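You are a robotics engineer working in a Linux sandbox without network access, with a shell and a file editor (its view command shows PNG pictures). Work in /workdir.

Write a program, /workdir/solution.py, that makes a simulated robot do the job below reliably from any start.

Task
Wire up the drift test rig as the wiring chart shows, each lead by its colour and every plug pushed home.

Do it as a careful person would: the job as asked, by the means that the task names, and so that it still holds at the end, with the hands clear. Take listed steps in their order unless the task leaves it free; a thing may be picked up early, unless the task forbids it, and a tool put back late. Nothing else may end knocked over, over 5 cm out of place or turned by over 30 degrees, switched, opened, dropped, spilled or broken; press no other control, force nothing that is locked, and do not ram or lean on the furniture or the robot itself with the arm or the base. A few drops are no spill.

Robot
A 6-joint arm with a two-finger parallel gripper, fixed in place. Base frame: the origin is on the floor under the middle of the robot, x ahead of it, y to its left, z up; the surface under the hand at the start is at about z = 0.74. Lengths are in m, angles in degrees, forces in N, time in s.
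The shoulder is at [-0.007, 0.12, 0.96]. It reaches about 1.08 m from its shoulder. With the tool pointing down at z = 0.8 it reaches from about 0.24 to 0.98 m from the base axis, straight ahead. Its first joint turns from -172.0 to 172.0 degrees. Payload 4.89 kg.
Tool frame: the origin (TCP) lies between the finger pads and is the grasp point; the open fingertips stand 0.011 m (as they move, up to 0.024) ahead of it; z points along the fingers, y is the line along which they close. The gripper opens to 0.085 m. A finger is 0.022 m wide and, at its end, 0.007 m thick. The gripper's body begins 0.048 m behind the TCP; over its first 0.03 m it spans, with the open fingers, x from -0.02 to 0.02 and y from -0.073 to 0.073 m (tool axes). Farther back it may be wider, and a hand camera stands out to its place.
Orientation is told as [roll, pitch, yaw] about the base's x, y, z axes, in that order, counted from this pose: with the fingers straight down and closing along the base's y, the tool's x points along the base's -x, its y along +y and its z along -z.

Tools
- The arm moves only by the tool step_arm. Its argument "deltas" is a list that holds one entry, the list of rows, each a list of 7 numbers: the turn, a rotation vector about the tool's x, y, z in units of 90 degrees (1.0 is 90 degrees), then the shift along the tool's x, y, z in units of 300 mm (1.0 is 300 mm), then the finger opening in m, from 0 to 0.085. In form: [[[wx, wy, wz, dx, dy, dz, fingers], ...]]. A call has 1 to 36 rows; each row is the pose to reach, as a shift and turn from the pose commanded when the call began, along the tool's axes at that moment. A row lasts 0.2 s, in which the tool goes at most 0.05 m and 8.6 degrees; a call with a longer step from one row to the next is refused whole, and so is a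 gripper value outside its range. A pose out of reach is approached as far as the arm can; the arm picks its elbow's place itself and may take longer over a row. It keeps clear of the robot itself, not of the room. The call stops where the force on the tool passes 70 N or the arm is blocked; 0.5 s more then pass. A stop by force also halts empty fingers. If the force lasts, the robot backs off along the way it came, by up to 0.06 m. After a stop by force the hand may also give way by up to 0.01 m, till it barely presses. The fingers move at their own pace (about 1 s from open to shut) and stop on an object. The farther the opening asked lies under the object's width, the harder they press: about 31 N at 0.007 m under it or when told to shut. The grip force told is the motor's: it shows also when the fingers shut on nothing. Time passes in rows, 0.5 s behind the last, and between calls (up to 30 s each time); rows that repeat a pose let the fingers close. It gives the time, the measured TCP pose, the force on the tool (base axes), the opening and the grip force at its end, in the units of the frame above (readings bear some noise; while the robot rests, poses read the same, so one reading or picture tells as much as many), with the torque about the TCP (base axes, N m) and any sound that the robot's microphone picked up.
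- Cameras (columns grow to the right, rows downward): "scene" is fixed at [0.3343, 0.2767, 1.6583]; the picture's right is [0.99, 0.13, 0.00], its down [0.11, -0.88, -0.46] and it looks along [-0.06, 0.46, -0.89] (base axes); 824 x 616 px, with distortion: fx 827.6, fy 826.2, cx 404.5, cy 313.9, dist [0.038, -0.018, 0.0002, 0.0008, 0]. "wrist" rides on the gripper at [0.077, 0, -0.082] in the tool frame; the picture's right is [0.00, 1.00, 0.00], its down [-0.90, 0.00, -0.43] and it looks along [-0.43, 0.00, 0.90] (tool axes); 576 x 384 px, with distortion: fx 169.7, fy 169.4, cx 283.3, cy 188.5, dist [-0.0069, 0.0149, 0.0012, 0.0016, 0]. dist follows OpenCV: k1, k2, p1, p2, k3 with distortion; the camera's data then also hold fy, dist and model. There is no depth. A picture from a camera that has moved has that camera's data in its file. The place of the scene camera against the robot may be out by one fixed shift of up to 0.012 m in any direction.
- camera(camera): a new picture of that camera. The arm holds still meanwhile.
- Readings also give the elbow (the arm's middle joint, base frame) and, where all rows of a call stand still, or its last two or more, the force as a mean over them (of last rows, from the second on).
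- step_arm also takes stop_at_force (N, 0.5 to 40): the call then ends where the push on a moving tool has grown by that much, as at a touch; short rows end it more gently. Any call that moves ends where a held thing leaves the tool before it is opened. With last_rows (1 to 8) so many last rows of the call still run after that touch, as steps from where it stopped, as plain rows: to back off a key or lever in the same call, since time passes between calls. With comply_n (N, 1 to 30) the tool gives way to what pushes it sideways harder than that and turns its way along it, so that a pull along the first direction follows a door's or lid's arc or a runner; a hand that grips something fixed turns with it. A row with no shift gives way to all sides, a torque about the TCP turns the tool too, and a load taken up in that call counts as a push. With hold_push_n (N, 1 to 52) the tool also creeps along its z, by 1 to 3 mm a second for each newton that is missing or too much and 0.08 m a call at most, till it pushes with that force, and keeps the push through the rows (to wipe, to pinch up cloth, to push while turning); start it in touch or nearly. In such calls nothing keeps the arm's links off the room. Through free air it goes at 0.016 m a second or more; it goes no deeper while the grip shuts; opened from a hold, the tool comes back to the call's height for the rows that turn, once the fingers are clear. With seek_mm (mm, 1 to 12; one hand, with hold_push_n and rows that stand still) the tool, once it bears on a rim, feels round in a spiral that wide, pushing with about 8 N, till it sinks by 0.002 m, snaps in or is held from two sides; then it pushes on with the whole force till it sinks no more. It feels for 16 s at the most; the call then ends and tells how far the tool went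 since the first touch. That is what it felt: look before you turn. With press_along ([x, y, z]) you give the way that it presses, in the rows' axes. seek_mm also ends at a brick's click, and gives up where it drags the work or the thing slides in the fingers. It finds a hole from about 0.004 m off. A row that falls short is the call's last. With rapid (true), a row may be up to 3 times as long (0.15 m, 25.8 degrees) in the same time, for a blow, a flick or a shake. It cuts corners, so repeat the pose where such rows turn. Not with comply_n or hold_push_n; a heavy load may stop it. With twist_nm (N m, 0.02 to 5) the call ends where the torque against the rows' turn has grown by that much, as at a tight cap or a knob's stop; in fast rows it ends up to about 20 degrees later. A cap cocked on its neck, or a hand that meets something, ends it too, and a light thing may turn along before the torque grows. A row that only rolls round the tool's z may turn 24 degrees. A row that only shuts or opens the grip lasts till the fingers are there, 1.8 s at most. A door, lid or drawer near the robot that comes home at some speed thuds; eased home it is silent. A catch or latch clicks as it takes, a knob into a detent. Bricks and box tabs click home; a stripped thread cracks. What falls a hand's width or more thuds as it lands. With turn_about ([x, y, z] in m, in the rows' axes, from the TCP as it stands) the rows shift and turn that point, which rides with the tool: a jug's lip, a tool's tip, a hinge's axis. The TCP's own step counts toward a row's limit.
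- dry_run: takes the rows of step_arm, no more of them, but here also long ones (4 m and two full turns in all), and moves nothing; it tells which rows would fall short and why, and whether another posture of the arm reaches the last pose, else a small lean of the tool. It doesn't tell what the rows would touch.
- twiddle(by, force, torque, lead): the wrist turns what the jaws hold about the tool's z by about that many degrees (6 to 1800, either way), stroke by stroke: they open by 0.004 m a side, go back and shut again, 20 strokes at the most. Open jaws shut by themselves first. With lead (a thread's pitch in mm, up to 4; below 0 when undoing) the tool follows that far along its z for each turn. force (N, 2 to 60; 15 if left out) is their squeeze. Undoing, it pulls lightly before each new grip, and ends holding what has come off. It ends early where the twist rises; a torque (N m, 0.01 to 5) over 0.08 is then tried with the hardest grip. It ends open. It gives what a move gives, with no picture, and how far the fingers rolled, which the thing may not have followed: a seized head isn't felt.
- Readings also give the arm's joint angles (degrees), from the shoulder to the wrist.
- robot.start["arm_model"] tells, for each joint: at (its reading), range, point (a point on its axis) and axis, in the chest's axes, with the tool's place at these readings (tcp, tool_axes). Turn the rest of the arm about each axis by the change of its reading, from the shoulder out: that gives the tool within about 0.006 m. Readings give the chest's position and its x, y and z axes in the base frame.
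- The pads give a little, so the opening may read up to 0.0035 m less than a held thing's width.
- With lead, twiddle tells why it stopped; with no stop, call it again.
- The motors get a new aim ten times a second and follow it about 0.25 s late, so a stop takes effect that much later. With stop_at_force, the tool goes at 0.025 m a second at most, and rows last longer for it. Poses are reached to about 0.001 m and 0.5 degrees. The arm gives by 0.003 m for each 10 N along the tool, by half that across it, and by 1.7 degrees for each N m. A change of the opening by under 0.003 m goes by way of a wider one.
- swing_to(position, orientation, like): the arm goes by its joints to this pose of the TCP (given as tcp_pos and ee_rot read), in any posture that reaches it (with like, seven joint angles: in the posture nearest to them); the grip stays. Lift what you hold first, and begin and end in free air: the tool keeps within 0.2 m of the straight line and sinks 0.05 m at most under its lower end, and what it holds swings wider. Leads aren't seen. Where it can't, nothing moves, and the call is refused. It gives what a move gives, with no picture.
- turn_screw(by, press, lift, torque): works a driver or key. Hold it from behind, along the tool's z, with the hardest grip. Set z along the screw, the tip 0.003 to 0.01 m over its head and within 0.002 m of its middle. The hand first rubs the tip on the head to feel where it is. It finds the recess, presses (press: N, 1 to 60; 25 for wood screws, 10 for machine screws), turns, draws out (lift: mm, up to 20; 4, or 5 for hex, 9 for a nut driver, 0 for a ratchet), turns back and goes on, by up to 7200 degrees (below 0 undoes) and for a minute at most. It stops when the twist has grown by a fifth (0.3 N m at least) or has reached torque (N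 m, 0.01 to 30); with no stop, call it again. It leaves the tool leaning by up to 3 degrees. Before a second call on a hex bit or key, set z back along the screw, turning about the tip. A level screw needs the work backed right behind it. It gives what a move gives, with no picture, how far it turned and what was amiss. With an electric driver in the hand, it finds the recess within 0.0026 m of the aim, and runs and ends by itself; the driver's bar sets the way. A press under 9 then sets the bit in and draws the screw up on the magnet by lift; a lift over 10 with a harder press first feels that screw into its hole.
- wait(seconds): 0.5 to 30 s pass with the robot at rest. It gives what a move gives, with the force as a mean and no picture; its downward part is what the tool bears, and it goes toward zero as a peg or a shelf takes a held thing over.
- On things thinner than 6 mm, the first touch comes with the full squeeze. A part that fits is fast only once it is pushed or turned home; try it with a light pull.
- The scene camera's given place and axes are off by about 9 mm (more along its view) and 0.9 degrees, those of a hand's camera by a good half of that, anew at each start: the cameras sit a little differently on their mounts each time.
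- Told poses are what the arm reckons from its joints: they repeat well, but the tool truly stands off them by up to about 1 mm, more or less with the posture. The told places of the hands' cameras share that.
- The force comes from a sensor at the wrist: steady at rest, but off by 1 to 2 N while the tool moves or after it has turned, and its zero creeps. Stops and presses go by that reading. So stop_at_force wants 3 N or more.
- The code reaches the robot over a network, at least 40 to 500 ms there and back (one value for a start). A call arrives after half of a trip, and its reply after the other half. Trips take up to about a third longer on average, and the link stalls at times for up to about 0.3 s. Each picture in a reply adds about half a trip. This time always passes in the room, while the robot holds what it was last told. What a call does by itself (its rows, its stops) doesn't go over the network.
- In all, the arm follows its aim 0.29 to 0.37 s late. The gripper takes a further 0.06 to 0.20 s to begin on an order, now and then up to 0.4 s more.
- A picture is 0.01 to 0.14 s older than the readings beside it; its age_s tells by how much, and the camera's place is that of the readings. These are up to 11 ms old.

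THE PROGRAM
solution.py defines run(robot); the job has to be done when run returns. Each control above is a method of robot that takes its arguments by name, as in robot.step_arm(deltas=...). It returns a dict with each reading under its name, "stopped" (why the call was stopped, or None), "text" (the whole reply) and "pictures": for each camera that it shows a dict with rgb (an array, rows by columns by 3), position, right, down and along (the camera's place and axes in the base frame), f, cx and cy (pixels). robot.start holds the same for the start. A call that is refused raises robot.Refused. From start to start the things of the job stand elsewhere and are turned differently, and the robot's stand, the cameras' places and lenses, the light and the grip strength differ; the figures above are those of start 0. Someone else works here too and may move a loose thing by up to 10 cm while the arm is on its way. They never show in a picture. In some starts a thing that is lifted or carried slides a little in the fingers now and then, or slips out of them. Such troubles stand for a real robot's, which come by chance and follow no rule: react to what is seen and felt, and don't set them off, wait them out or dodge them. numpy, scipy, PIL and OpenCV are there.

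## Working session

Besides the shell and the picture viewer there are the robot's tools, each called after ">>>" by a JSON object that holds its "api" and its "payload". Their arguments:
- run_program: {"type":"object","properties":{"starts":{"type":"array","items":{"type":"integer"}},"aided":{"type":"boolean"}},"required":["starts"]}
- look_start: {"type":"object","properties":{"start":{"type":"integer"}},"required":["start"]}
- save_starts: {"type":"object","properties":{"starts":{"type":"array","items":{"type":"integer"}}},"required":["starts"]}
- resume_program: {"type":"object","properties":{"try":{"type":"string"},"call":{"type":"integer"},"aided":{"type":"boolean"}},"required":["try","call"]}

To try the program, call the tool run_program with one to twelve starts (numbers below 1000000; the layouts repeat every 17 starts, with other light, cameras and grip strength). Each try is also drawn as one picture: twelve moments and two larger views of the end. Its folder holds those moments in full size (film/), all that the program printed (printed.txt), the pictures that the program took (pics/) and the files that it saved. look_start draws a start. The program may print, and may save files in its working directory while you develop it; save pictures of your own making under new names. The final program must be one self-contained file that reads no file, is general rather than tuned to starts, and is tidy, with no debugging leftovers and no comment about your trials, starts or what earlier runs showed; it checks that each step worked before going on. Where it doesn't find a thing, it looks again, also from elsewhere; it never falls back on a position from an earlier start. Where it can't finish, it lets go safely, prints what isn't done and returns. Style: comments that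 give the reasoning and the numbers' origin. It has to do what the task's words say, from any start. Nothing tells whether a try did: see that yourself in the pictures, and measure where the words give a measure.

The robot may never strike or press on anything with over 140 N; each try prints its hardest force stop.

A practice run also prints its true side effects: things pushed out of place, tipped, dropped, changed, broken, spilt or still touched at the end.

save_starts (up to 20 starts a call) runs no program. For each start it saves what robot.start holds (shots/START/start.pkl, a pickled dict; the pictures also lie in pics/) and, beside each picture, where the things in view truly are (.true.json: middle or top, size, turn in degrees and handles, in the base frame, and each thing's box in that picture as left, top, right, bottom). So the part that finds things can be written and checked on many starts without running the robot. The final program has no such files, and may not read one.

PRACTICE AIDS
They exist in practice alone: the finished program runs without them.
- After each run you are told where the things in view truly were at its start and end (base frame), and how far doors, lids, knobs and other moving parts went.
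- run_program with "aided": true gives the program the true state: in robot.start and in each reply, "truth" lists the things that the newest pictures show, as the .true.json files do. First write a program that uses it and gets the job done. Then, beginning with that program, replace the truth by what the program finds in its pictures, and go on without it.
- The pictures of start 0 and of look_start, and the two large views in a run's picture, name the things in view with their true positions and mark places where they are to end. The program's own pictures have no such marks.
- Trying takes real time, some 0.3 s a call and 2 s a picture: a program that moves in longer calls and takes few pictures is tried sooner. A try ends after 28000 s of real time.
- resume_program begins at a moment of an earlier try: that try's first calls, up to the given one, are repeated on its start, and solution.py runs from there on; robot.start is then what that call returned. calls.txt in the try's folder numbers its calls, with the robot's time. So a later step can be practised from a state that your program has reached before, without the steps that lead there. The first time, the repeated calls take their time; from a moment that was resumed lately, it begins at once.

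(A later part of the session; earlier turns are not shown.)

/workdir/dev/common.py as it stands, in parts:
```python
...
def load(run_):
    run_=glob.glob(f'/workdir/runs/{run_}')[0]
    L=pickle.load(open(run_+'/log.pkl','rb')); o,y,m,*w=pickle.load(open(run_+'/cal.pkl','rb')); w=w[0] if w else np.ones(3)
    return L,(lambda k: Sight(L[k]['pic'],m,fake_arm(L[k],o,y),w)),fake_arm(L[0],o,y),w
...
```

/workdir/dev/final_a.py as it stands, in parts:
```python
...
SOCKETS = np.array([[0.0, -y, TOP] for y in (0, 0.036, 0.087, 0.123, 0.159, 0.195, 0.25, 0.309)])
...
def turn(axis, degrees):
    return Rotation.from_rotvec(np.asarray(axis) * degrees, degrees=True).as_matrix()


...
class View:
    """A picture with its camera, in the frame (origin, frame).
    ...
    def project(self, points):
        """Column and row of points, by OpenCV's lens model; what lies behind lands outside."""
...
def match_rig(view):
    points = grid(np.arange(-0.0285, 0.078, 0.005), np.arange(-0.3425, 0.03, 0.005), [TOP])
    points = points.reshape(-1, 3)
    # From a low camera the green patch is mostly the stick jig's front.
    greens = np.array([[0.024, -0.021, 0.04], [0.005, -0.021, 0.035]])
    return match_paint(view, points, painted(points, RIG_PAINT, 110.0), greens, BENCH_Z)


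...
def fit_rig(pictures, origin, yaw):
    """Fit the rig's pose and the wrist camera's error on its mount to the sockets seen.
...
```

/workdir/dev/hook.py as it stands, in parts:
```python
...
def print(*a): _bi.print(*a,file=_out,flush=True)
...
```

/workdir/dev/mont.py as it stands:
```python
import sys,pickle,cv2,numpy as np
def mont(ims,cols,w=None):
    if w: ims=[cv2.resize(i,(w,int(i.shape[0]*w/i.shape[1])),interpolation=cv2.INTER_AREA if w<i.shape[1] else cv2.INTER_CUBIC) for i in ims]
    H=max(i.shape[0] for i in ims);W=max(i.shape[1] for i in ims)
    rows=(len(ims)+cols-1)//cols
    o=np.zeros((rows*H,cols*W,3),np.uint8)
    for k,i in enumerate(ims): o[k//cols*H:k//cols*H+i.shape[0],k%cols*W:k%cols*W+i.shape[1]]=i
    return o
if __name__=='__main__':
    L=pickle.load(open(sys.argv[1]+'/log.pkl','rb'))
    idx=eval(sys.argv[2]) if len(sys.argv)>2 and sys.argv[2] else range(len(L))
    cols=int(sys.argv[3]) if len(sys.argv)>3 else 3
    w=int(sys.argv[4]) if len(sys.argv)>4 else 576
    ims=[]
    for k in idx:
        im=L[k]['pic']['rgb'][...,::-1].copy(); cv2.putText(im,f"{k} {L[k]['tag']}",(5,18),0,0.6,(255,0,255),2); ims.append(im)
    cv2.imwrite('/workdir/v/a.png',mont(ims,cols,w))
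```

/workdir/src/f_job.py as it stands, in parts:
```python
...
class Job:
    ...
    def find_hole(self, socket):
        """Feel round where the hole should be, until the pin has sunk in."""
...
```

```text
truly, at the end (base frame, m): red lead middle [0.518, 0.771, 0.864]; red plug middle [0.544, 0.736, 0.796], turned 136.0 degrees; red plug middle [0.483, 0.797, 0.796], turned 135.0 degrees; yellow lead middle [0.542, 0.744, 0.865]; yellow plug middle [0.57, 0.71, 0.796], turned 135.0 degrees; yellow plug middle [0.508, 0.771, 0.795], turned 135.0 degrees; blue lead middle [0.632, 0.657, 0.863]; blue plug middle [0.66, 0.62, 0.796], turned 135.0 degrees; blue plug middle [0.596, 0.685, 0.796], turned 135.0 degrees; black lead middle [0.665, 0.622, 0.862]; black plug middle [0.702, 0.579, 0.798], turned 135.0 degrees; black plug middle [0.621, 0.659, 0.798], turned 135.0 degrees; blue mailer left inner wall middle [0.712, 0.428, 0.741], turned to -0.0 degrees (shut 90.0, open 0.0); blue mailer left wall top middle [0.739, 0.401, 0.741], turned to -0.0 degrees (shut 90.0, open 0.0); blue mailer left outer wall middle [0.767, 0.373, 0.741], turned to -0.0 degrees (shut 90.0, open 0.0); blue mailer left front ear middle [0.718, 0.301, 0.741], turned to -0.0 degrees (shut 90.0, open 0.0)
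truly, parts that move: door lever turns from 0 (shut) to 40 (open) degrees: -0 at the start, -0 to -0 on the way, -0 at the end; door turns from 0 (shut) to 100 (open) degrees: 0 at the start, 0 to 0 on the way, 0 at the end; blue mailer left inner wall turns from 90 (shut) to 0 (open) degrees: -0 at the start, -0 to -0 on the way, -0 at the end; blue mailer left wall top turns from 90 (shut) to 0 (open) degrees: -0 at the start, -0 to -0 on the way, -0 at the end; blue mailer left outer wall turns from 90 (shut) to 0 (open) degrees: -0 at the start, -0 to -0 on the way, -0 at the end; blue mailer left front ear turns from 90 (shut) to 0 (open) degrees: -0 at the start, -0 to -0 on the way, -0 at the end; blue mailer left back ear turns from 90 (shut) to 0 (open) degrees: 0 at the start, 0 to 0 on the way, 0 at the end; blue mailer left lid wing turns from 90 (shut) to 0 (open) degrees: 0 at the start, 0 to 0 on the way, 0 at the end
chart: red joins stick jig X and logger 1
chart: yellow joins stick jig Y and logger 2
chart: blue joins logger 3 and trigger jig OUT
chart: black joins logger 5 V and power supply 5 V
the blue plug is home in trigger jig OUT
the blue plug is home in logger 3
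the red plug is home in logger 1
the red plug is home in stick jig X
the yellow plug is home in logger 2
the yellow plug is home in stick jig Y
the black plug is home in logger 5 V
the black plug is home in power supply 5 V
done: all eight plugs are home, as the chart shows

start 304: the program ran to its end; ended at 565 s after 287 calls; force stops 0; side effects: none; picture: runs/026_start304/film.png
truly, at the start (base frame, m): red lead middle [0.367, 0.706, 0.743]; red plug middle [0.419, 0.76, 0.746], turned -62.0 degrees; red plug middle [0.441, 0.719, 0.746], turned -62.0 degrees; yellow lead middle [0.521, 0.53, 0.743]; yellow plug middle [0.534, 0.604, 0.746], turned -27.0 degrees; yellow plug middle [0.575, 0.583, 0.746], turned -27.0 degrees; blue lead middle [0.259, 0.732, 0.743]; blue plug middle [0.312, 0.785, 0.746], turned -63.0 degrees; blue plug middle [0.333, 0.744, 0.746], turned -63.0 degrees; black lead middle [0.456, 0.612, 0.743]; black plug middle [0.481, 0.681, 0.746], turned -39.0 degrees; black plug middle [0.517, 0.652, 0.746], turned -39.0 degrees
truly, at the end (base frame, m): red lead middle [0.447, 0.841, 0.864]; red plug middle [0.474, 0.806, 0.796], turned 136.0 degrees; red plug middle [0.412, 0.868, 0.796], turned 136.0 degrees; yellow lead middle [0.472, 0.815, 0.865]; yellow plug middle [0.499, 0.781, 0.796], turned 135.0 degrees; yellow plug middle [0.438, 0.842, 0.796], turned 136.0 degrees; blue lead middle [0.562, 0.728, 0.863]; blue plug middle [0.589, 0.691, 0.796], turned 136.0 degrees; blue plug middle [0.525, 0.755, 0.796], turned 135.0 degrees; black lead middle [0.594, 0.693, 0.862]; black plug middle [0.631, 0.649, 0.798], turned 135.0 degrees; black plug middle [0.55, 0.73, 0.798], turned 135.0 degrees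; blue mailer left inner wall middle [0.642, 0.498, 0.741], turned to -0.0 degrees (shut 90.0, open 0.0); blue mailer left wall top middle [0.668, 0.472, 0.741], turned to -0.0 degrees (shut 90.0, open 0.0); wiring chart middle [0.619, 0.936, 0.873], turned -46.0 degrees; blue mailer left outer wall middle [0.696, 0.444, 0.741], turned to -0.0 degrees (shut 90.0, open 0.0)
truly, parts that move: blue mailer left inner wall turns from 90 (shut) to 0 (open) degrees: -0 at the start, -0 to -0 on the way, -0 at the end; blue mailer left wall top turns from 90 (shut) to 0 (open) degrees: -0 at the start, -0 to -0 on the way, -0 at the end; blue mailer left outer wall turns from 90 (shut) to 0 (open) degrees: -0 at the start, -0 to -0 on the way, -0 at the end; blue mailer left lid wing turns from 90 (shut) to 0 (open) degrees: 0 at the start, 0 to 0 on the way, 0 at the end; blue mailer left front ear turns from 90 (shut) to 0 (open) degrees: -0 at the start, -0 to -0 on the way, -0 at the end; blue mailer left back ear turns from 90 (shut) to 0 (open) degrees: 0 at the start, 0 to 0 on the way, 0 at the end; blue mailer lid turns from 90 (shut) to 0 (open) degrees: -0 at the start, -0 to -0 on the way, -0 at the end
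chart: red joins stick jig X and logger 1
chart: yellow joins stick jig Y and logger 2
chart: blue joins logger 3 and trigger jig OUT
chart: black joins logger 5 V and power supply 5 V
the red plug is home in logger 1
the red plug is home in stick jig X
the yellow plug is home in logger 2
the yellow plug is home in stick jig Y
the blue plug is home in trigger jig OUT
the blue plug is home in logger 3
the black plug is home in logger 5 V
the black plug is home in power supply 5 V
done: all eight plugs are home, as the chart shows

start 305: the program ran to its end; ended at 445 s after 288 calls; force stops 0; side effects: none; picture: runs/026_start305/film.png
truly, at the start (base frame, m): red lead middle [0.379, 0.53, 0.743]; red plug middle [0.409, 0.598, 0.746], turned -41.0 degrees; red plug middle [0.443, 0.568, 0.746], turned -41.0 degrees; yellow lead middle [0.519, 0.405, 0.743]; yellow plug middle [0.544, 0.476, 0.746], turned -38.0 degrees; yellow plug middle [0.581, 0.447, 0.746], turned -38.0 degrees; blue lead middle [0.275, 0.643, 0.743]; blue plug middle [0.306, 0.711, 0.746], turned -42.0 degrees; blue plug middle [0.34, 0.68, 0.746], turned -42.0 degrees; black lead middle [0.402, 0.447, 0.743]; black plug middle [0.447, 0.504, 0.746], turned -57.0 degrees; black plug middle [0.472, 0.466, 0.746], turned -57.0 degrees; door lever middle [-0.024, 0.644, 1.021], turned to -0.0 degrees (shut 0.0, open 40.0); door middle [-0.228, 0.44, 0.999], turned to 0.0 degrees (shut 0.0, open 100.0)
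truly, at the end (base frame, m): red lead middle [0.446, 0.698, 0.864]; red plug middle [0.474, 0.665, 0.796], turned 135.0 degrees; red plug middle [0.412, 0.726, 0.796], turned 135.0 degrees; yellow lead middle [0.472, 0.675, 0.864]; yellow plug middle [0.499, 0.639, 0.796], turned 135.0 degrees; yellow plug middle [0.438, 0.701, 0.796], turned 136.0 degrees; blue lead middle [0.56, 0.585, 0.864]; blue plug middle [0.589, 0.55, 0.796], turned 135.0 degrees; blue plug middle [0.525, 0.614, 0.796], turned 135.0 degrees; black lead middle [0.593, 0.551, 0.862]; black plug middle [0.631, 0.508, 0.798], turned 135.0 degrees; black plug middle [0.55, 0.588, 0.798], turned 135.0 degrees; blue mailer left inner wall middle [0.642, 0.357, 0.741], turned to -0.0 degrees (shut 90.0, open 0.0); blue mailer left wall top middle [0.668, 0.33, 0.741], turned to -0.0 degrees (shut 90.0, open 0.0); blue mailer left outer wall middle [0.696, 0.303, 0.741], turned to -0.0 degrees (shut 90.0, open 0.0); wiring chart middle [0.649, 0.799, 0.873], turned -43.0 degrees
truly, parts that move: door lever turns from 0 (shut) to 40 (open) degrees: -0 at the start, -0 to -0 on the way, -0 at the end; door turns from 0 (shut) to 100 (open) degrees: 0 at the start, 0 to 0 on the way, 0 at the end; blue mailer left inner wall turns from 90 (shut) to 0 (open) degrees: -0 at the start, -0 to -0 on the way, -0 at the end; blue mailer left wall top turns from 90 (shut) to 0 (open) degrees: -0 at the start, -0 to -0 on the way, -0 at the end; blue mailer left outer wall turns from 90 (shut) to 0 (open) degrees: -0 at the start, -0 to -0 on the way, -0 at the end; blue mailer left back ear turns from 90 (shut) to 0 (open) degrees: 0 at the start, 0 to 0 on the way, 0 at the end; blue mailer left front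 ear turns from 90 (shut) to 0 (open) degrees: -0 at the start, -0 to -0 on the way, -0 at the end
chart: red joins stick jig X and logger 1
chart: yellow joins stick jig Y and logger 2
chart: blue joins logger 3 and trigger jig OUT
chart: black joins logger 5 V and power supply 5 V
the yellow plug is home in logger 2
the yellow plug is home in stick jig Y
the blue plug is home in trigger jig OUT
the blue plug is home in logger 3
the red plug is home in stick jig X
the red plug is home in logger 1
the black plug is home in power supply 5 V
the black plug is home in logger 5 V
done: all eight plugs are home, as the chart shows

start 306: the program ran to its end; ended at 485 s after 299 calls; force stops 0; side effects: none; picture: runs/026_start306/film.png
truly, at the start (base frame, m): red lead middle [0.238, 0.657, 0.744]; red plug middle [0.283, 0.717, 0.747], turned -56.0 degrees; red plug middle [0.314, 0.672, 0.746], turned -61.0 degrees; yellow lead middle [0.391, 0.518, 0.743]; yellow plug middle [0.433, 0.581, 0.746], turned -52.0 degrees; yellow plug middle [0.461, 0.545, 0.746], turned -52.0 degrees; blue lead middle [0.218, 0.703, 0.745]; blue plug middle [0.227, 0.779, 0.746], turned -24.0 degrees; blue plug middle [0.267, 0.756, 0.746], turned -24.0 degrees; black lead middle [0.288, 0.577, 0.743]; black plug middle [0.333, 0.634, 0.746], turned -57.0 degrees; black plug middle [0.358, 0.596, 0.746], turned -57.0 degrees; blue mailer front wall middle [0.616, 0.26, 0.741], turned to 0.0 degrees (shut 90.0, open 0.0); blue mailer right front ear middle [0.693, 0.184, 0.741], turned to -0.0 degrees (shut 90.0, open 0.0); blue mailer left front ear middle [0.541, 0.337, 0.741], turned to -0.0 degrees (shut 90.0, open 0.0); blue mailer middle [0.677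, 0.321, 0.741], turned -45.0 degrees
truly, at the end (base frame, m): red lead middle [0.34, 0.805, 0.864]; red plug middle [0.368, 0.771, 0.796], turned 136.0 degrees; red plug middle [0.306, 0.832, 0.796], turned 135.0 degrees; yellow lead middle [0.367, 0.781, 0.864]; yellow plug middle [0.393, 0.745, 0.796], turned 135.0 degrees; yellow plug middle [0.332, 0.807, 0.796], turned 136.0 degrees; blue lead middle [0.454, 0.691, 0.864]; blue plug middle [0.483, 0.656, 0.796], turned 135.0 degrees; blue plug middle [0.419, 0.72, 0.796], turned 135.0 degrees; black lead middle [0.489, 0.659, 0.861]; black plug middle [0.525, 0.614, 0.798], turned 136.0 degrees; black plug middle [0.444, 0.694, 0.798], turned 135.0 degrees; blue mailer left inner wall middle [0.535, 0.463, 0.741], turned to -0.0 degrees (shut 90.0, open 0.0); blue mailer left wall top middle [0.562, 0.436, 0.741], turned to -0.0 degrees (shut 90.0, open 0.0); blue mailer left outer wall middle [0.59, 0.409, 0.741], turned to -0.0 degrees (shut 90.0, open 0.0); wiring chart middle [0.534, 0.906, 0.873], turned -43.0 degrees
truly, parts that move: blue mailer front wall turns from 90 (shut) to 0 (open) degrees: 0 at the start, 0 to 0 on the way, 0 at the end; blue mailer right front ear turns from 90 (shut) to 0 (open) degrees: -0 at the start, -0 to -0 on the way, -0 at the end; blue mailer left front ear turns from 90 (shut) to 0 (open) degrees: -0 at the start, -0 to -0 on the way, -0 at the end; blue mailer left inner wall turns from 90 (shut) to 0 (open) degrees: -0 at the start, -0 to -0 on the way, -0 at the end; blue mailer left wall top turns from 90 (shut) to 0 (open) degrees: -0 at the start, -0 to -0 on the way, -0 at the end; blue mailer left outer wall turns from 90 (shut) to 0 (open) degrees: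 -0 at the start, -0 to -0 on the way, -0 at the end; blue mailer left back ear turns from 90 (shut) to 0 (open) degrees: 0 at the start, 0 to 0 on the way, 0 at the end
chart: red joins stick jig X and logger 1
chart: yellow joins stick jig Y and logger 2
chart: blue joins logger 3 and trigger jig OUT
chart: black joins logger 5 V and power supply 5 V
the yellow plug is home in logger 2
trying again: the yellow plug has left the fingers
the yellow plug is home in stick jig Y
the black plug is home in power supply 5 V
the black plug is home in logger 5 V
the blue plug is home in trigger jig OUT
the blue plug is home in logger 3
the red plug is home in logger 1
the red plug is home in stick jig X
done: all eight plugs are home, as the chart shows

start 307: the program ran to its end; ended at 139 s after 69 calls; force stops 0; side effects: none; picture: runs/026_start307/film.png
truly, at the start (base frame, m): red lead middle [0.411, 0.664, 0.743]; red plug middle [0.463, 0.718, 0.746], turned -62.0 degrees; red plug middle [0.485, 0.677, 0.746], turned -62.0 degrees; yellow lead middle [0.528, 0.517, 0.743]; yellow plug middle [0.564, 0.582, 0.746], turned -47.0 degrees; yellow plug middle [0.596, 0.548, 0.746], turned -47.0 degrees; blue lead middle [0.325, 0.753, 0.743]; blue plug middle [0.379, 0.805, 0.746], turned -64.0 degrees; blue plug middle [0.399, 0.763, 0.746], turned -64.0 degrees; black lead middle [0.47, 0.586, 0.743]; black plug middle [0.506, 0.65, 0.746], turned -48.0 degrees; black plug middle [0.537, 0.615, 0.746], turned -48.0 degrees; blue mailer left front ear middle [0.682, 0.337, 0.741], turned to -0.0 degrees (shut 90.0, open 0.0); blue mailer front wall middle [0.758, 0.26, 0.741], turned to 0.0 degrees (shut 90.0, open 0.0)
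truly, at the end (base frame, m): red lead middle [0.411, 0.664, 0.743]; red plug middle [0.463, 0.718, 0.746], turned -62.0 degrees; red plug middle [0.485, 0.677, 0.746], turned -62.0 degrees; yellow lead middle [0.528, 0.517, 0.743]; yellow plug middle [0.564, 0.582, 0.746], turned -47.0 degrees; yellow plug middle [0.596, 0.548, 0.746], turned -47.0 degrees; blue lead middle [0.325, 0.753, 0.743]; black lead middle [0.47, 0.586, 0.743]; black plug middle [0.506, 0.65, 0.746], turned -48.0 degrees; black plug middle [0.537, 0.615, 0.746], turned -48.0 degrees; blue mailer left inner wall middle [0.677, 0.463, 0.741], turned to -0.0 degrees (shut 90.0, open 0.0); wiring chart middle [0.676, 0.905, 0.873], turned -45.0 degrees; blue mailer left wall top middle [0.704, 0.436, 0.741], turned to -0.0 degrees (shut 90.0, open 0.0); blue mailer left outer wall middle [0.731, 0.409, 0.741], turned to -0.0 degrees (shut 90.0, open 0.0); blue mailer left back ear middle [0.803, 0.458, 0.741], turned to 0.0 degrees (shut 90.0, open 0.0); blue mailer left front ear middle [0.682, 0.337, 0.741], turned to -0.0 degrees (shut 90.0, open 0.0)
truly, parts that move: blue mailer left front ear turns from 90 (shut) to 0 (open) degrees: -0 at the start, -0 to -0 on the way, -0 at the end; blue mailer front wall turns from 90 (shut) to 0 (open) degrees: 0 at the start, 0 to 0 on the way, 0 at the end; blue mailer left inner wall turns from 90 (shut) to 0 (open) degrees: -0 at the start, -0 to -0 on the way, -0 at the end; blue mailer left wall top turns from 90 (shut) to 0 (open) degrees: -0 at the start, -0 to -0 on the way, -0 at the end; blue mailer left outer wall turns from 90 (shut) to 0 (open) degrees: -0 at the start, -0 to -0 on the way, -0 at the end; blue mailer left back ear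 turns from 90 (shut) to 0 (open) degrees: 0 at the start, 0 to 0 on the way, 0 at the end; door lever turns from 0 (shut) to 40 (open) degrees: -0 at the start, -0 to -0 on the way, -0 at the end
can't go on: the rig and its sockets can't be made out
not done: no plug is home in stick jig X, stick jig Y, logger 1, logger 2, logger 3, logger 5 V, trigger jig OUT, power supply 5 V

start 308: the program ran to its end; ended at 588 s after 353 calls; force stops 0; side effects: none; picture: runs/026_start308/film.png
truly, at the start (base frame, m): red lead middle [0.317, 0.569, 0.743]; red plug middle [0.353, 0.634, 0.746], turned -46.0 degrees; red plug middle [0.385, 0.601, 0.746], turned -46.0 degrees; yellow lead middle [0.421, 0.396, 0.743]; yellow plug middle [0.444, 0.468, 0.746], turned -36.0 degrees; yellow plug middle [0.481, 0.44, 0.746], turned -36.0 degrees; blue lead middle [0.261, 0.606, 0.743]; blue plug middle [0.269, 0.68, 0.746], turned -24.0 degrees; blue plug middle [0.311, 0.662, 0.746], turned -24.0 degrees; black lead middle [0.386, 0.517, 0.743]; black plug middle [0.42, 0.581, 0.746], turned -46.0 degrees; black plug middle [0.452, 0.548, 0.746], turned -46.0 degrees; blue mailer left inner wall middle [0.606, 0.392, 0.741], turned to -0.0 degrees (shut 90.0, open 0.0); blue mailer left front ear middle [0.611, 0.266, 0.741], turned to -0.0 degrees (shut 90.0, open 0.0); blue mailer left wall top middle [0.633, 0.366, 0.741], turned to -0.0 degrees (shut 90.0, open 0.0); blue mailer left outer wall middle [0.66, 0.338, 0.741], turned to -0.0 degrees (shut 90.0, open 0.0)
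truly, at the end (base frame, m): red lead middle [0.393, 0.719, 0.858]; red plug middle [0.438, 0.7, 0.796], turned 135.0 degrees; red plug middle [0.377, 0.762, 0.796], turned -134.0 degrees; yellow lead middle [0.437, 0.709, 0.864]; yellow plug middle [0.464, 0.675, 0.796], turned 135.0 degrees; yellow plug middle [0.402, 0.736, 0.796], turned 135.0 degrees; blue lead middle [0.526, 0.621, 0.864]; blue plug middle [0.554, 0.585, 0.796], turned 135.0 degrees; blue plug middle [0.489, 0.649, 0.796], turned 135.0 degrees; black lead middle [0.558, 0.587, 0.862]; black plug middle [0.595, 0.543, 0.798], turned 136.0 degrees; black plug middle [0.515, 0.624, 0.798], turned 136.0 degrees; blue mailer left inner wall middle [0.606, 0.392, 0.741], turned to -0.0 degrees (shut 90.0, open 0.0); blue mailer left wall top middle [0.633, 0.366, 0.741], turned to -0.0 degrees (shut 90.0, open 0.0); blue mailer left outer wall middle [0.66, 0.338, 0.741], turned to -0.0 degrees (shut 90.0, open 0.0); wiring chart middle [0.587, 0.847, 0.873], turned -49.0 degrees
truly, parts that move: blue mailer left inner wall turns from 90 (shut) to 0 (open) degrees: -0 at the start, -0 to -0 on the way, -0 at the end; blue mailer left front ear turns from 90 (shut) to 0 (open) degrees: -0 at the start, -0 to -0 on the way, -0 at the end; blue mailer left wall top turns from 90 (shut) to 0 (open) degrees: -0 at the start, -0 to -0 on the way, -0 at the end; blue mailer left outer wall turns from 90 (shut) to 0 (open) degrees: -0 at the start, -0 to -0 on the way, -0 at the end; blue mailer left back ear turns from 90 (shut) to 0 (open) degrees: 0 at the start, 0 to 0 on the way, 0 at the end; blue mailer left lid wing turns from 90 (shut) to 0 (open) degrees: 0 at the start, 0 to 0 on the way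, 0 at the end; blue mailer lid turns from 90 (shut) to 0 (open) degrees: -0 at the start, -0 to -0 on the way, -0 at the end; blue mailer back wall turns from 90 (shut) to 0 (open) degrees: -0 at the start, -0 to -0 on the way, -0 at the end
chart: red joins stick jig X and logger 1
chart: yellow joins stick jig Y and logger 2
chart: blue joins logger 3 and trigger jig OUT
chart: black joins logger 5 V and power supply 5 V
trying again: the red plug does not snap into logger 1
the yellow plug is home in stick jig Y
the yellow plug is home in logger 2
the blue plug is home in logger 3
the blue plug is home in trigger jig OUT
the red plug is home in logger 1
trying again: the fingers shut to 0.0168 m at the red plug
the red plug is home in stick jig X
the black plug is home in power supply 5 V
the black plug is home in logger 5 V
done: all eight plugs are home, as the chart shows

start 309: the program ran to its end; ended at 682 s after 329 calls; force stops 0; side effects: none; picture: runs/026_start309/film.png
truly, at the start (base frame, m): red lead middle [0.253, 0.54, 0.743]; red plug middle [0.29, 0.605, 0.746], turned -48.0 degrees; red plug middle [0.321, 0.57, 0.746], turned -48.0 degrees; yellow lead middle [0.368, 0.38, 0.743]; yellow plug middle [0.365, 0.455, 0.746], turned -15.0 degrees; yellow plug middle [0.409, 0.442, 0.746], turned -15.0 degrees; blue lead middle [0.19, 0.603, 0.743]; blue plug middle [0.2, 0.677, 0.746], turned -26.0 degrees; blue plug middle [0.242, 0.657, 0.746], turned -26.0 degrees; black lead middle [0.381, 0.489, 0.743]; black plug middle [0.413, 0.542, 0.746], turned -32.0 degrees; black plug middle [0.451, 0.517, 0.746], turned -32.0 degrees; blue mailer left front ear middle [0.541, 0.266, 0.741], turned to -0.0 degrees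 (shut 90.0, open 0.0); blue mailer left outer wall middle [0.59, 0.338, 0.741], turned to -0.0 degrees (shut 90.0, open 0.0); blue mailer left wall top middle [0.562, 0.365, 0.741], turned to -0.0 degrees (shut 90.0, open 0.0); blue mailer left inner wall middle [0.535, 0.392, 0.741], turned to -0.0 degrees (shut 90.0, open 0.0)
truly, at the end (base frame, m): red lead middle [0.341, 0.735, 0.864]; red plug middle [0.368, 0.7, 0.796], turned 135.0 degrees; red plug middle [0.306, 0.762, 0.796], turned 134.0 degrees; yellow lead middle [0.366, 0.708, 0.865]; yellow plug middle [0.393, 0.675, 0.796], turned 134.0 degrees; yellow plug middle [0.332, 0.736, 0.796], turned 134.0 degrees; blue lead middle [0.456, 0.622, 0.863]; blue plug middle [0.483, 0.585, 0.796], turned 134.0 degrees; blue plug middle [0.419, 0.649, 0.796], turned 135.0 degrees; black lead middle [0.493, 0.581, 0.86]; black plug middle [0.525, 0.543, 0.798], turned 134.0 degrees; black plug middle [0.444, 0.624, 0.798], turned 134.0 degrees; blue mailer left inner wall middle [0.535, 0.392, 0.741], turned to -0.0 degrees (shut 90.0, open 0.0); blue mailer left wall top middle [0.562, 0.365, 0.741], turned to -0.0 degrees (shut 90.0, open 0.0); blue mailer left outer wall middle [0.59, 0.338, 0.741], turned to -0.0 degrees (shut 90.0, open 0.0); blue mailer left front ear middle [0.541, 0.266, 0.741], turned to -0.0 degrees (shut 90.0, open 0.0)
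truly, parts that move: blue mailer left front ear turns from 90 (shut) to 0 (open) degrees: -0 at the start, -0 to -0 on the way, -0 at the end; blue mailer left outer wall turns from 90 (shut) to 0 (open) degrees: -0 at the start, -0 to -0 on the way, -0 at the end; blue mailer left wall top turns from 90 (shut) to 0 (open) degrees: -0 at the start, -0 to -0 on the way, -0 at the end; blue mailer left inner wall turns from 90 (shut) to 0 (open) degrees: -0 at the start, -0 to -0 on the way, -0 at the end; blue mailer left back ear turns from 90 (shut) to 0 (open) degrees: 0 at the start, 0 to 0 on the way, 0 at the end; door lever turns from 0 (shut) to 40 (open) degrees: -0 at the start, -0 to -0 on the way, -0 at the end
chart: red joins stick jig X and logger 1
chart: yellow joins stick jig Y and logger 2
chart: blue joins logger 3 and trigger jig OUT
chart: black joins logger 5 V and power supply 5 V
the red plug is home in logger 1
the red plug is home in stick jig X
the yellow plug is home in stick jig Y
the yellow plug is home in logger 2
the blue plug is home in logger 3
trying again: the blue plug does not snap into trigger jig OUT
the blue plug is home in trigger jig OUT
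the black plug is home in logger 5 V
the black plug is home in power supply 5 V
done: all eight plugs are home, as the chart shows

start 310: the program ran to its end; ended at 514 s after 285 calls; force stops 0; side effects: none; picture: runs/026_start310/film.png
truly, at the start (base frame, m): red lead middle [0.443, 0.567, 0.743]; red plug middle [0.5, 0.614, 0.746], turned -68.0 degrees; red plug middle [0.518, 0.572, 0.746], turned -68.0 degrees; yellow lead middle [0.599, 0.451, 0.743]; yellow plug middle [0.648, 0.508, 0.746], turned -59.0 degrees; yellow plug middle [0.672, 0.468, 0.746], turned -59.0 degrees; blue lead middle [0.37, 0.691, 0.743]; blue plug middle [0.429, 0.736, 0.746], turned -71.0 degrees; blue plug middle [0.444, 0.692, 0.746], turned -71.0 degrees; black lead middle [0.518, 0.479, 0.743]; black plug middle [0.551, 0.544, 0.746], turned -45.0 degrees; black plug middle [0.584, 0.511, 0.746], turned -45.0 degrees; door lever middle [0.082, 0.679, 1.021], turned to -0.0 degrees (shut 0.0, open 40.0)
truly, at the end (base frame, m): red lead middle [0.553, 0.735, 0.864]; red plug middle [0.58, 0.7, 0.796], turned 135.0 degrees; red plug middle [0.518, 0.762, 0.796], turned 134.0 degrees; yellow lead middle [0.578, 0.708, 0.865]; yellow plug middle [0.605, 0.675, 0.796], turned 134.0 degrees; yellow plug middle [0.544, 0.736, 0.796], turned 135.0 degrees; blue lead middle [0.668, 0.622, 0.863]; blue plug middle [0.695, 0.585, 0.796], turned 134.0 degrees; blue plug middle [0.631, 0.649, 0.796], turned 135.0 degrees; black lead middle [0.7, 0.587, 0.862]; black plug middle [0.737, 0.543, 0.798], turned 136.0 degrees; black plug middle [0.656, 0.624, 0.798], turned 135.0 degrees; blue mailer left inner wall middle [0.748, 0.392, 0.741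], turned to -0.0 degrees (shut 90.0, open 0.0); blue mailer left wall top middle [0.774, 0.366, 0.741], turned to -0.0 degrees (shut 90.0, open 0.0); blue mailer left outer wall middle [0.802, 0.338, 0.741], turned to -0.0 degrees (shut 90.0, open 0.0); blue mailer left front ear middle [0.753, 0.266, 0.741], turned to -0.0 degrees (shut 90.0, open 0.0)
truly, parts that move: door lever turns from 0 (shut) to 40 (open) degrees: -0 at the start, -0 to -0 on the way, -0 at the end; blue mailer left inner wall turns from 90 (shut) to 0 (open) degrees: -0 at the start, -0 to -0 on the way, -0 at the end; blue mailer left wall top turns from 90 (shut) to 0 (open) degrees: -0 at the start, -0 to -0 on the way, -0 at the end; blue mailer left outer wall turns from 90 (shut) to 0 (open) degrees: -0 at the start, -0 to -0 on the way, -0 at the end; blue mailer left back ear turns from 90 (shut) to 0 (open) degrees: 0 at the start, 0 to 0 on the way, 0 at the end; blue mailer left front ear turns from 90 (shut) to 0 (open) degrees: -0 at the start, -0 to -0 on the way, -0 at the end; blue mailer left lid wing turns from 90 (shut) to 0 (open) degrees: 0 at the start, 0 to 0 on the way, 0 at the end; blue mailer lid turns from 90 (shut) to 0 (open) degrees: -0 at the start, -0 to -0 on the way, -0 at the end
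chart: red joins stick jig X and logger 1
chart: yellow joins stick jig Y and logger 2
chart: blue joins logger 3 and trigger jig OUT
chart: black joins logger 5 V and power supply 5 V
the red plug is home in logger 1
the red plug is home in stick jig X
the blue plug is home in logger 3
the blue plug is home in trigger jig OUT
the yellow plug is home in stick jig Y
the yellow plug is home in logger 2
the black plug is home in logger 5 V
the black plug is home in power supply 5 V
done: all eight plugs are home, as the chart shows

start 311: the program ran to its end; ended at 458 s after 282 calls; force stops 0; side effects: none; picture: runs/026_start311/film.png
truly, at the start (base frame, m): red lead middle [0.422, 0.516, 0.743]; red plug middle [0.456, 0.582, 0.746], turned -45.0 degrees; red plug middle [0.489, 0.549, 0.746], turned -45.0 degrees; yellow lead middle [0.604, 0.401, 0.743]; yellow plug middle [0.631, 0.471, 0.746], turned -39.0 degrees; yellow plug middle [0.666, 0.442, 0.746], turned -39.0 degrees; blue lead middle [0.375, 0.609, 0.743]; blue plug middle [0.409, 0.675, 0.746], turned -45.0 degrees; blue plug middle [0.442, 0.642, 0.746], turned -45.0 degrees; black lead middle [0.495, 0.493, 0.743]; black plug middle [0.536, 0.554, 0.746], turned -53.0 degrees; black plug middle [0.563, 0.517, 0.746], turned -53.0 degrees; blue mailer left front ear middle [0.718, 0.231, 0.741], turned to -0.0 degrees (shut 90.0, open 0.0); blue mailer left inner wall middle [0.712, 0.357, 0.741], turned to -0.0 degrees (shut 90.0, open 0.0); blue mailer left wall top middle [0.739, 0.33, 0.741], turned to -0.0 degrees (shut 90.0, open 0.0); blue mailer left outer wall middle [0.767, 0.303, 0.741], turned to -0.0 degrees (shut 90.0, open 0.0)
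truly, at the end (base frame, m): red lead middle [0.517, 0.699, 0.864]; red plug middle [0.545, 0.665, 0.796], turned 135.0 degrees; red plug middle [0.483, 0.726, 0.796], turned 135.0 degrees; yellow lead middle [0.543, 0.674, 0.864]; yellow plug middle [0.57, 0.639, 0.796], turned 135.0 degrees; yellow plug middle [0.508, 0.701, 0.796], turned 134.0 degrees; blue lead middle [0.632, 0.586, 0.863]; blue plug middle [0.66, 0.549, 0.796], turned 135.0 degrees; blue plug middle [0.595, 0.614, 0.796], turned 135.0 degrees; black lead middle [0.664, 0.551, 0.862]; black plug middle [0.702, 0.508, 0.798], turned 135.0 degrees; black plug middle [0.621, 0.588, 0.798], turned 135.0 degrees; blue mailer left inner wall middle [0.712, 0.357, 0.741], turned to -0.0 degrees (shut 90.0, open 0.0); blue mailer left wall top middle [0.739, 0.33, 0.741], turned to -0.0 degrees (shut 90.0, open 0.0); blue mailer left outer wall middle [0.767, 0.303, 0.741], turned to -0.0 degrees (shut 90.0, open 0.0); wiring chart middle [0.687, 0.807, 0.873], turned -45.0 degrees
truly, parts that move: blue mailer left front ear turns from 90 (shut) to 0 (open) degrees: -0 at the start, -0 to -0 on the way, -0 at the end; blue mailer left inner wall turns from 90 (shut) to 0 (open) degrees: -0 at the start, -0 to -0 on the way, -0 at the end; blue mailer left wall top turns from 90 (shut) to 0 (open) degrees: -0 at the start, -0 to -0 on the way, -0 at the end; blue mailer left outer wall turns from 90 (shut) to 0 (open) degrees: -0 at the start, -0 to -0 on the way, -0 at the end; blue mailer left back ear turns from 90 (shut) to 0 (open) degrees: 0 at the start, 0 to 0 on the way, 0 at the end; blue mailer left lid wing turns from 90 (shut) to 0 (open) degrees: 0 at the start, 0 to 0 on the way,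 0 at the end; blue mailer lid turns from 90 (shut) to 0 (open) degrees: -0 at the start, -0 to -0 on the way, -0 at the end
chart: red joins stick jig X and logger 1
chart: yellow joins stick jig Y and logger 2
chart: blue joins logger 3 and trigger jig OUT
chart: black joins logger 5 V and power supply 5 V
the yellow plug is home in logger 2
the yellow plug is home in stick jig Y
the blue plug is home in trigger jig OUT
the blue plug is home in logger 3
the red plug is home in stick jig X
the red plug is home in logger 1
the black plug is home in logger 5 V
the black plug is home in power supply 5 V
done: all eight plugs are home, as the chart shows
```

```bash
cd /workdir; ls runs/026_start307/pics | head -12; ls runs/026_start307/pics | wc -l; cat runs/026_start307/pics/$(ls runs/026_start307/pics | grep wrist.json | sed -n 2p); echo; cat dev/t_rig.py; cat dev/common.py | head -40
```

```text
000_scene.json
000_scene.png
000_wrist.json
000_wrist.png
002_wrist.json
002_wrist.png
005_wrist.json
005_wrist.png
007_wrist.json
007_wrist.png
010_wrist.json
010_wrist.png
76
{"position": [0.4408, 0.6343, 1.0488], "right": [-0.6928, 0.7211, -0.0024], "down": [0.6514, 0.6272, 0.4268], "along": [0.3093, 0.2941, -0.9043], "f": 169.7, "cx": 283.3, "cy": 188.5, "fy": 169.4, "dist": [-0.0069, 0.0149, 0.0012, 0.0016, 0], "model": "radial", "age_s": 0.026}
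import pickle,json,time
for f in ['a_base','b_arm','c_rig']: exec(open(f'/workdir/src/{f}.py').read())
np.set_printoptions(precision=3,suppress=True,linewidth=200)
class R: pass
for i in range(17):
    d=pickle.load(open(f'shots/{i}/start.pkl','rb')); r=R(); r.start=d; a=Arm(r)
    t=time.time()
    s,o,y=match_rig(View(d['pictures']['scene'])); w=match_rig(View(d['pictures']['wrist']))
    T={(x['name'],tuple(x['centre'])):x for c in ['scene','wrist'] for x in json.load(open(f'shots/{i}/pics/000_{c}.true.json'))['things']}
    P=np.array([(x['centre']-o)@turn(Z,y) for x in T.values() if 'plug' in x['name']])
    m=[np.array(x['centre']) for x in T.values() if x['name']=='blue mailer left inner wall']
    print(i,abs(a.joints(a.place,a.axes)-d['joint angles']).max().round(2),round(s,2),o,y,'|',round(w[0],2),w[1]-o,round(time.time()-t,1),P.min(0),P.max(0),(m[0]-o)@turn(Z,45) if m else '')
L=[l['pic'] for l in pickle.load(open('runs/002_start0/log.pkl','rb')) if l['cam']=='wrist']
s,o,y=match_rig(View(L[0])); print(s,o,y); t=time.time()
o,y,m,n=fit_rig([L[k] for k in (0,4,6,9,10)],o,y); print(o*1000,y,m*1000,n,time.time()-t)
import pickle,json,time,sys,glob; sys.path.insert(0,'/workdir/dev')
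from mont import mont
for f in sorted(glob.glob('/workdir/src/*.py')): exec(open(f).read())
DEBUG=lambda *a:None
np.set_printoptions(precision=3,suppress=True,linewidth=200)
class _R: pass
_r=_R(); _r.start=pickle.load(open('/workdir/shots/0/start.pkl','rb'))
def fake_arm(l,o,y):
    a=Arm(_r); a.reading=l['o']; a.origin=o; a.frame=turn(Z,y); return a
def draw(s,plugs,scale=1):
    im=cv2.resize(s.rgb.astype(np.uint8)[...,::-1],None,fx=scale,fy=scale,interpolation=cv2.INTER_CUBIC)
    for p in plugs:
        C=corners([(-.006,-.006,-.011),(.006,.006,.011)]); C=np.r_[C,[[0,0,0.011],[0,0,0.011+PIN[p.colour]]]]
        uv=((s.project(p.middle+C@p.axes.T)+0.5)*scale-0.5)
        for i,j in [(i,j) for i in range(8) for j in range(i) if bin(i^j).count('1')==1]+[(8,9)]:
            cv2.line(im,tuple((uv[i]*16).astype(int)),tuple((uv[j]*16).astype(int)),(0,255,0),1,cv2.LINE_AA,4)
    return im
def crop(s,p,r=30,scale=4):
    im=cv2.copyMakeBorder(draw(s,[p],scale),*[r*scale]*4,0); c=np.clip(s.project(p.middle),0,(575,383)); x,y=(c*scale).astype(int)
    return im[y:y+2*r*scale,x:x+2*r*scale]
def load(run_):
    run_=glob.glob(f'/workdir/runs/{run_}')[0]
    L=pickle.load(open(run_+'/log.pkl','rb')); o,y,m,*w=pickle.load(open(run_+'/cal.pkl','rb')); w=w[0] if w else np.ones(3)
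    return L,(lambda k: Sight(L[k]['pic'],m,fake_arm(L[k],o,y),w)),fake_arm(L[0],o,y),w
def groups(L,word):
    out=[]
    for k,l in enumerate(L):
        if word in l['tag']:
            n=4 if 'bench' in word else 3
            if out and out[-1][-1]==k-1 and len(out[-1])<n: out[-1].append(k)
            else: out.append([k])
    return out
def truths(L,ks,a):
    T={}
    for k in ks:
        for t in L[k]['truth'] or []:
            if 'plug' in t['name']: T[t['name'][:-5],tuple(np.round(t['centre'],3))]=t
    return [(c,(np.array(t['centre'])-a.origin)@a.frame,t) for (c,_),t in T.items()]
```

View /workdir/runs/026_start307/film.png

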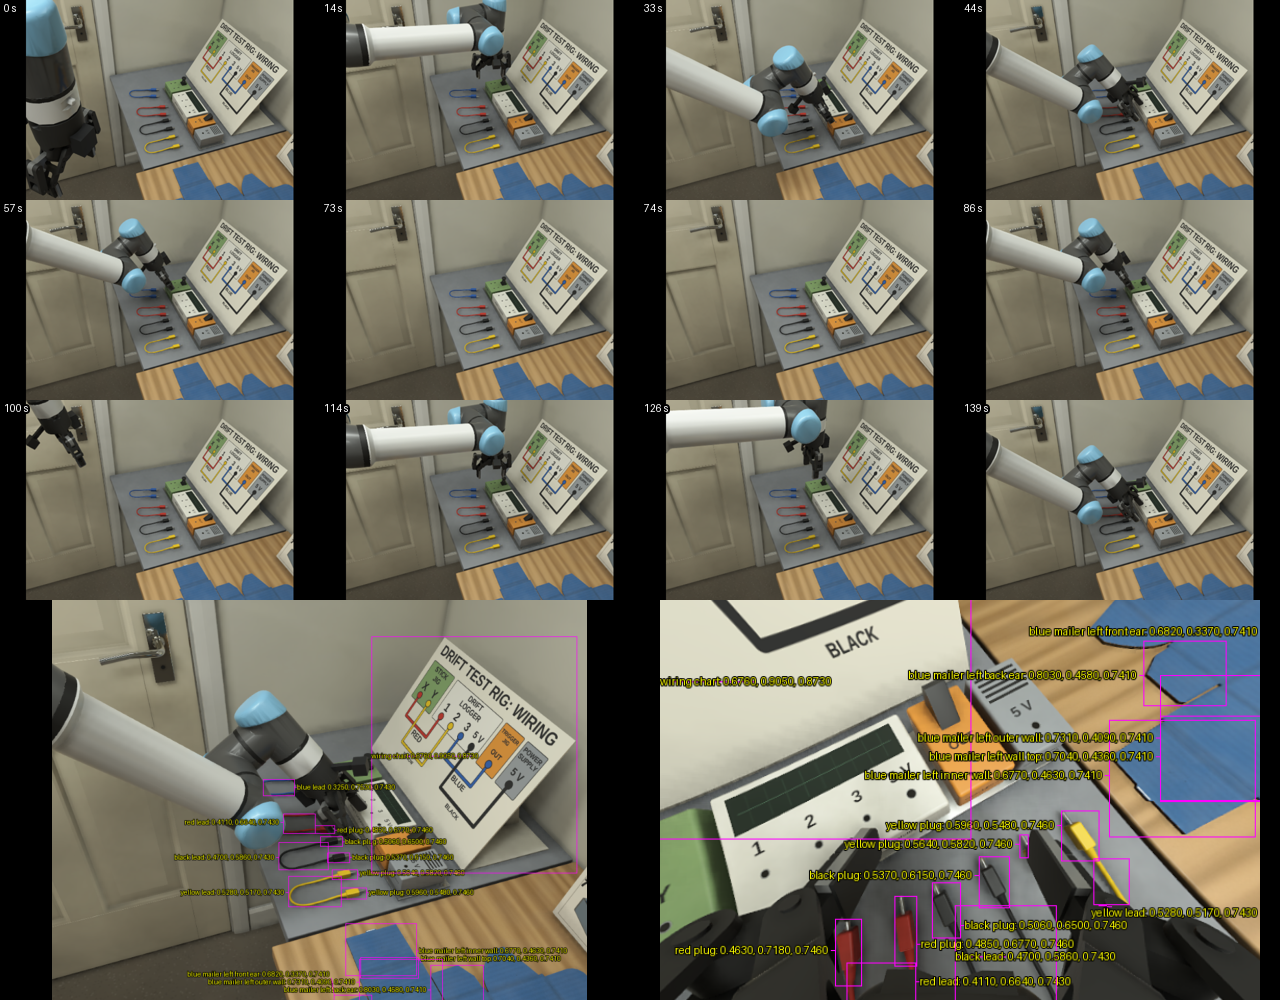

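```bash
cd /workdir && cat > dev/t43.py <<'E'
exec(open('/workdir/dev/common.py').read())
from PIL import Image
def pics(run,cam='wrist'):
    out=[]
    for f in sorted(glob.glob(f'{run}/pics/*_{cam}.json')):
        d={k:(np.array(v) if isinstance(v,list) else v) for k,v in json.load(open(f)).items()}; d['rgb']=np.array(Image.open(f[:-4]+'png').convert('RGB')); d['name']=f.split('/')[-1]; out.append(d)
    return out
if __name__=='__main__':
    P=pics('runs/026_start307'); print([p['name'][:3] for p in P])
    for a in (1,6):
        S=P[a:a+5]; s,o,y=match_rig(View(S[0])); print(s,o,y)
        o2,y2,m,n=fit_rig(S,o,y); print(o2,y2,m*1000,n)
    ims=[]
    for p in S:
        im=cv2.resize(p['rgb'][...,::-1],None,fx=2,fy=2,interpolation=cv2.INTER_CUBIC)
        v=View(p,m); W=o2+SOCKETS@turn(Z,y2).T
        for uv in View(p).project(o+SOCKETS@turn(Z,y).T): cv2.circle(im,tuple((uv*2+.5).round().astype(int)),2,(255,0,255),-1)
        for w in W:
            h=find_hole(v,w,0.003); cv2.circle(im,tuple((v.project(w)*2+.5).round().astype(int)),8,(0,255,0) if h is not None else (0,0,255),1)
        c=(v.project(W.mean(0))*2).astype(int); im=cv2.copyMakeBorder(im,300,300,400,400,0); ims.append(im[c[1]+100:c[1]+500,c[0]:c[0]+800])
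    cv2.imwrite('v/a.png',np.vstack([np.hstack(ims[:2]),np.hstack(ims[2:4]),np.hstack([ims[4],0*ims[4]])]))
E
python3 dev/t43.py; grep -h "> cal" runs/0*/out.txt | grep -o "\[[0-9], [0-9], [0-9], [0-9], [0-9]\]" | sort | uniq -c | sort -rn
```

```text
['000', '002', '005', '007', '010', '012', '015', '017', '020', '022', '025', '027', '031', '033', '036', '038', '041', '044', '048', '050', '053', '055', '058', '061', '063', '066', '068', '071', '073', '076', '079', '081', '084', '086']
0.7448241356736498 [0.449 0.828 0.74 ] 44.0
[0.445 0.834 0.767] 45.50840201920601 [  1.146  14.318 -12.144 -12.162  10.379 -11.364] [5, 2, 4, 0, 0]
0.6028803135683564 [0.443 0.841 0.74 ] 42.75
[0.422 0.872 0.774] 44.68594644894169 [46.983 26.626 -9.95  -1.621 -0.027 -4.797] [8, 6, 3, 5, 0]
     29 [8, 8, 8, 6, 7]
     16 [8, 8, 8, 6, 5]
     15 [8, 8, 8, 6, 6]
      5 [8, 8, 8, 6, 4]
      4 [8, 7, 7, 6, 4]
      2 [8, 8, 8, 6, 8]
      1 [8, 8, 8, 6, 3]
      1 [8, 8, 7, 6, 6]
      1 [8, 8, 7, 6, 3]
      1 [8, 7, 8, 6, 4]
      1 [8, 7, 7, 6, 3]
```

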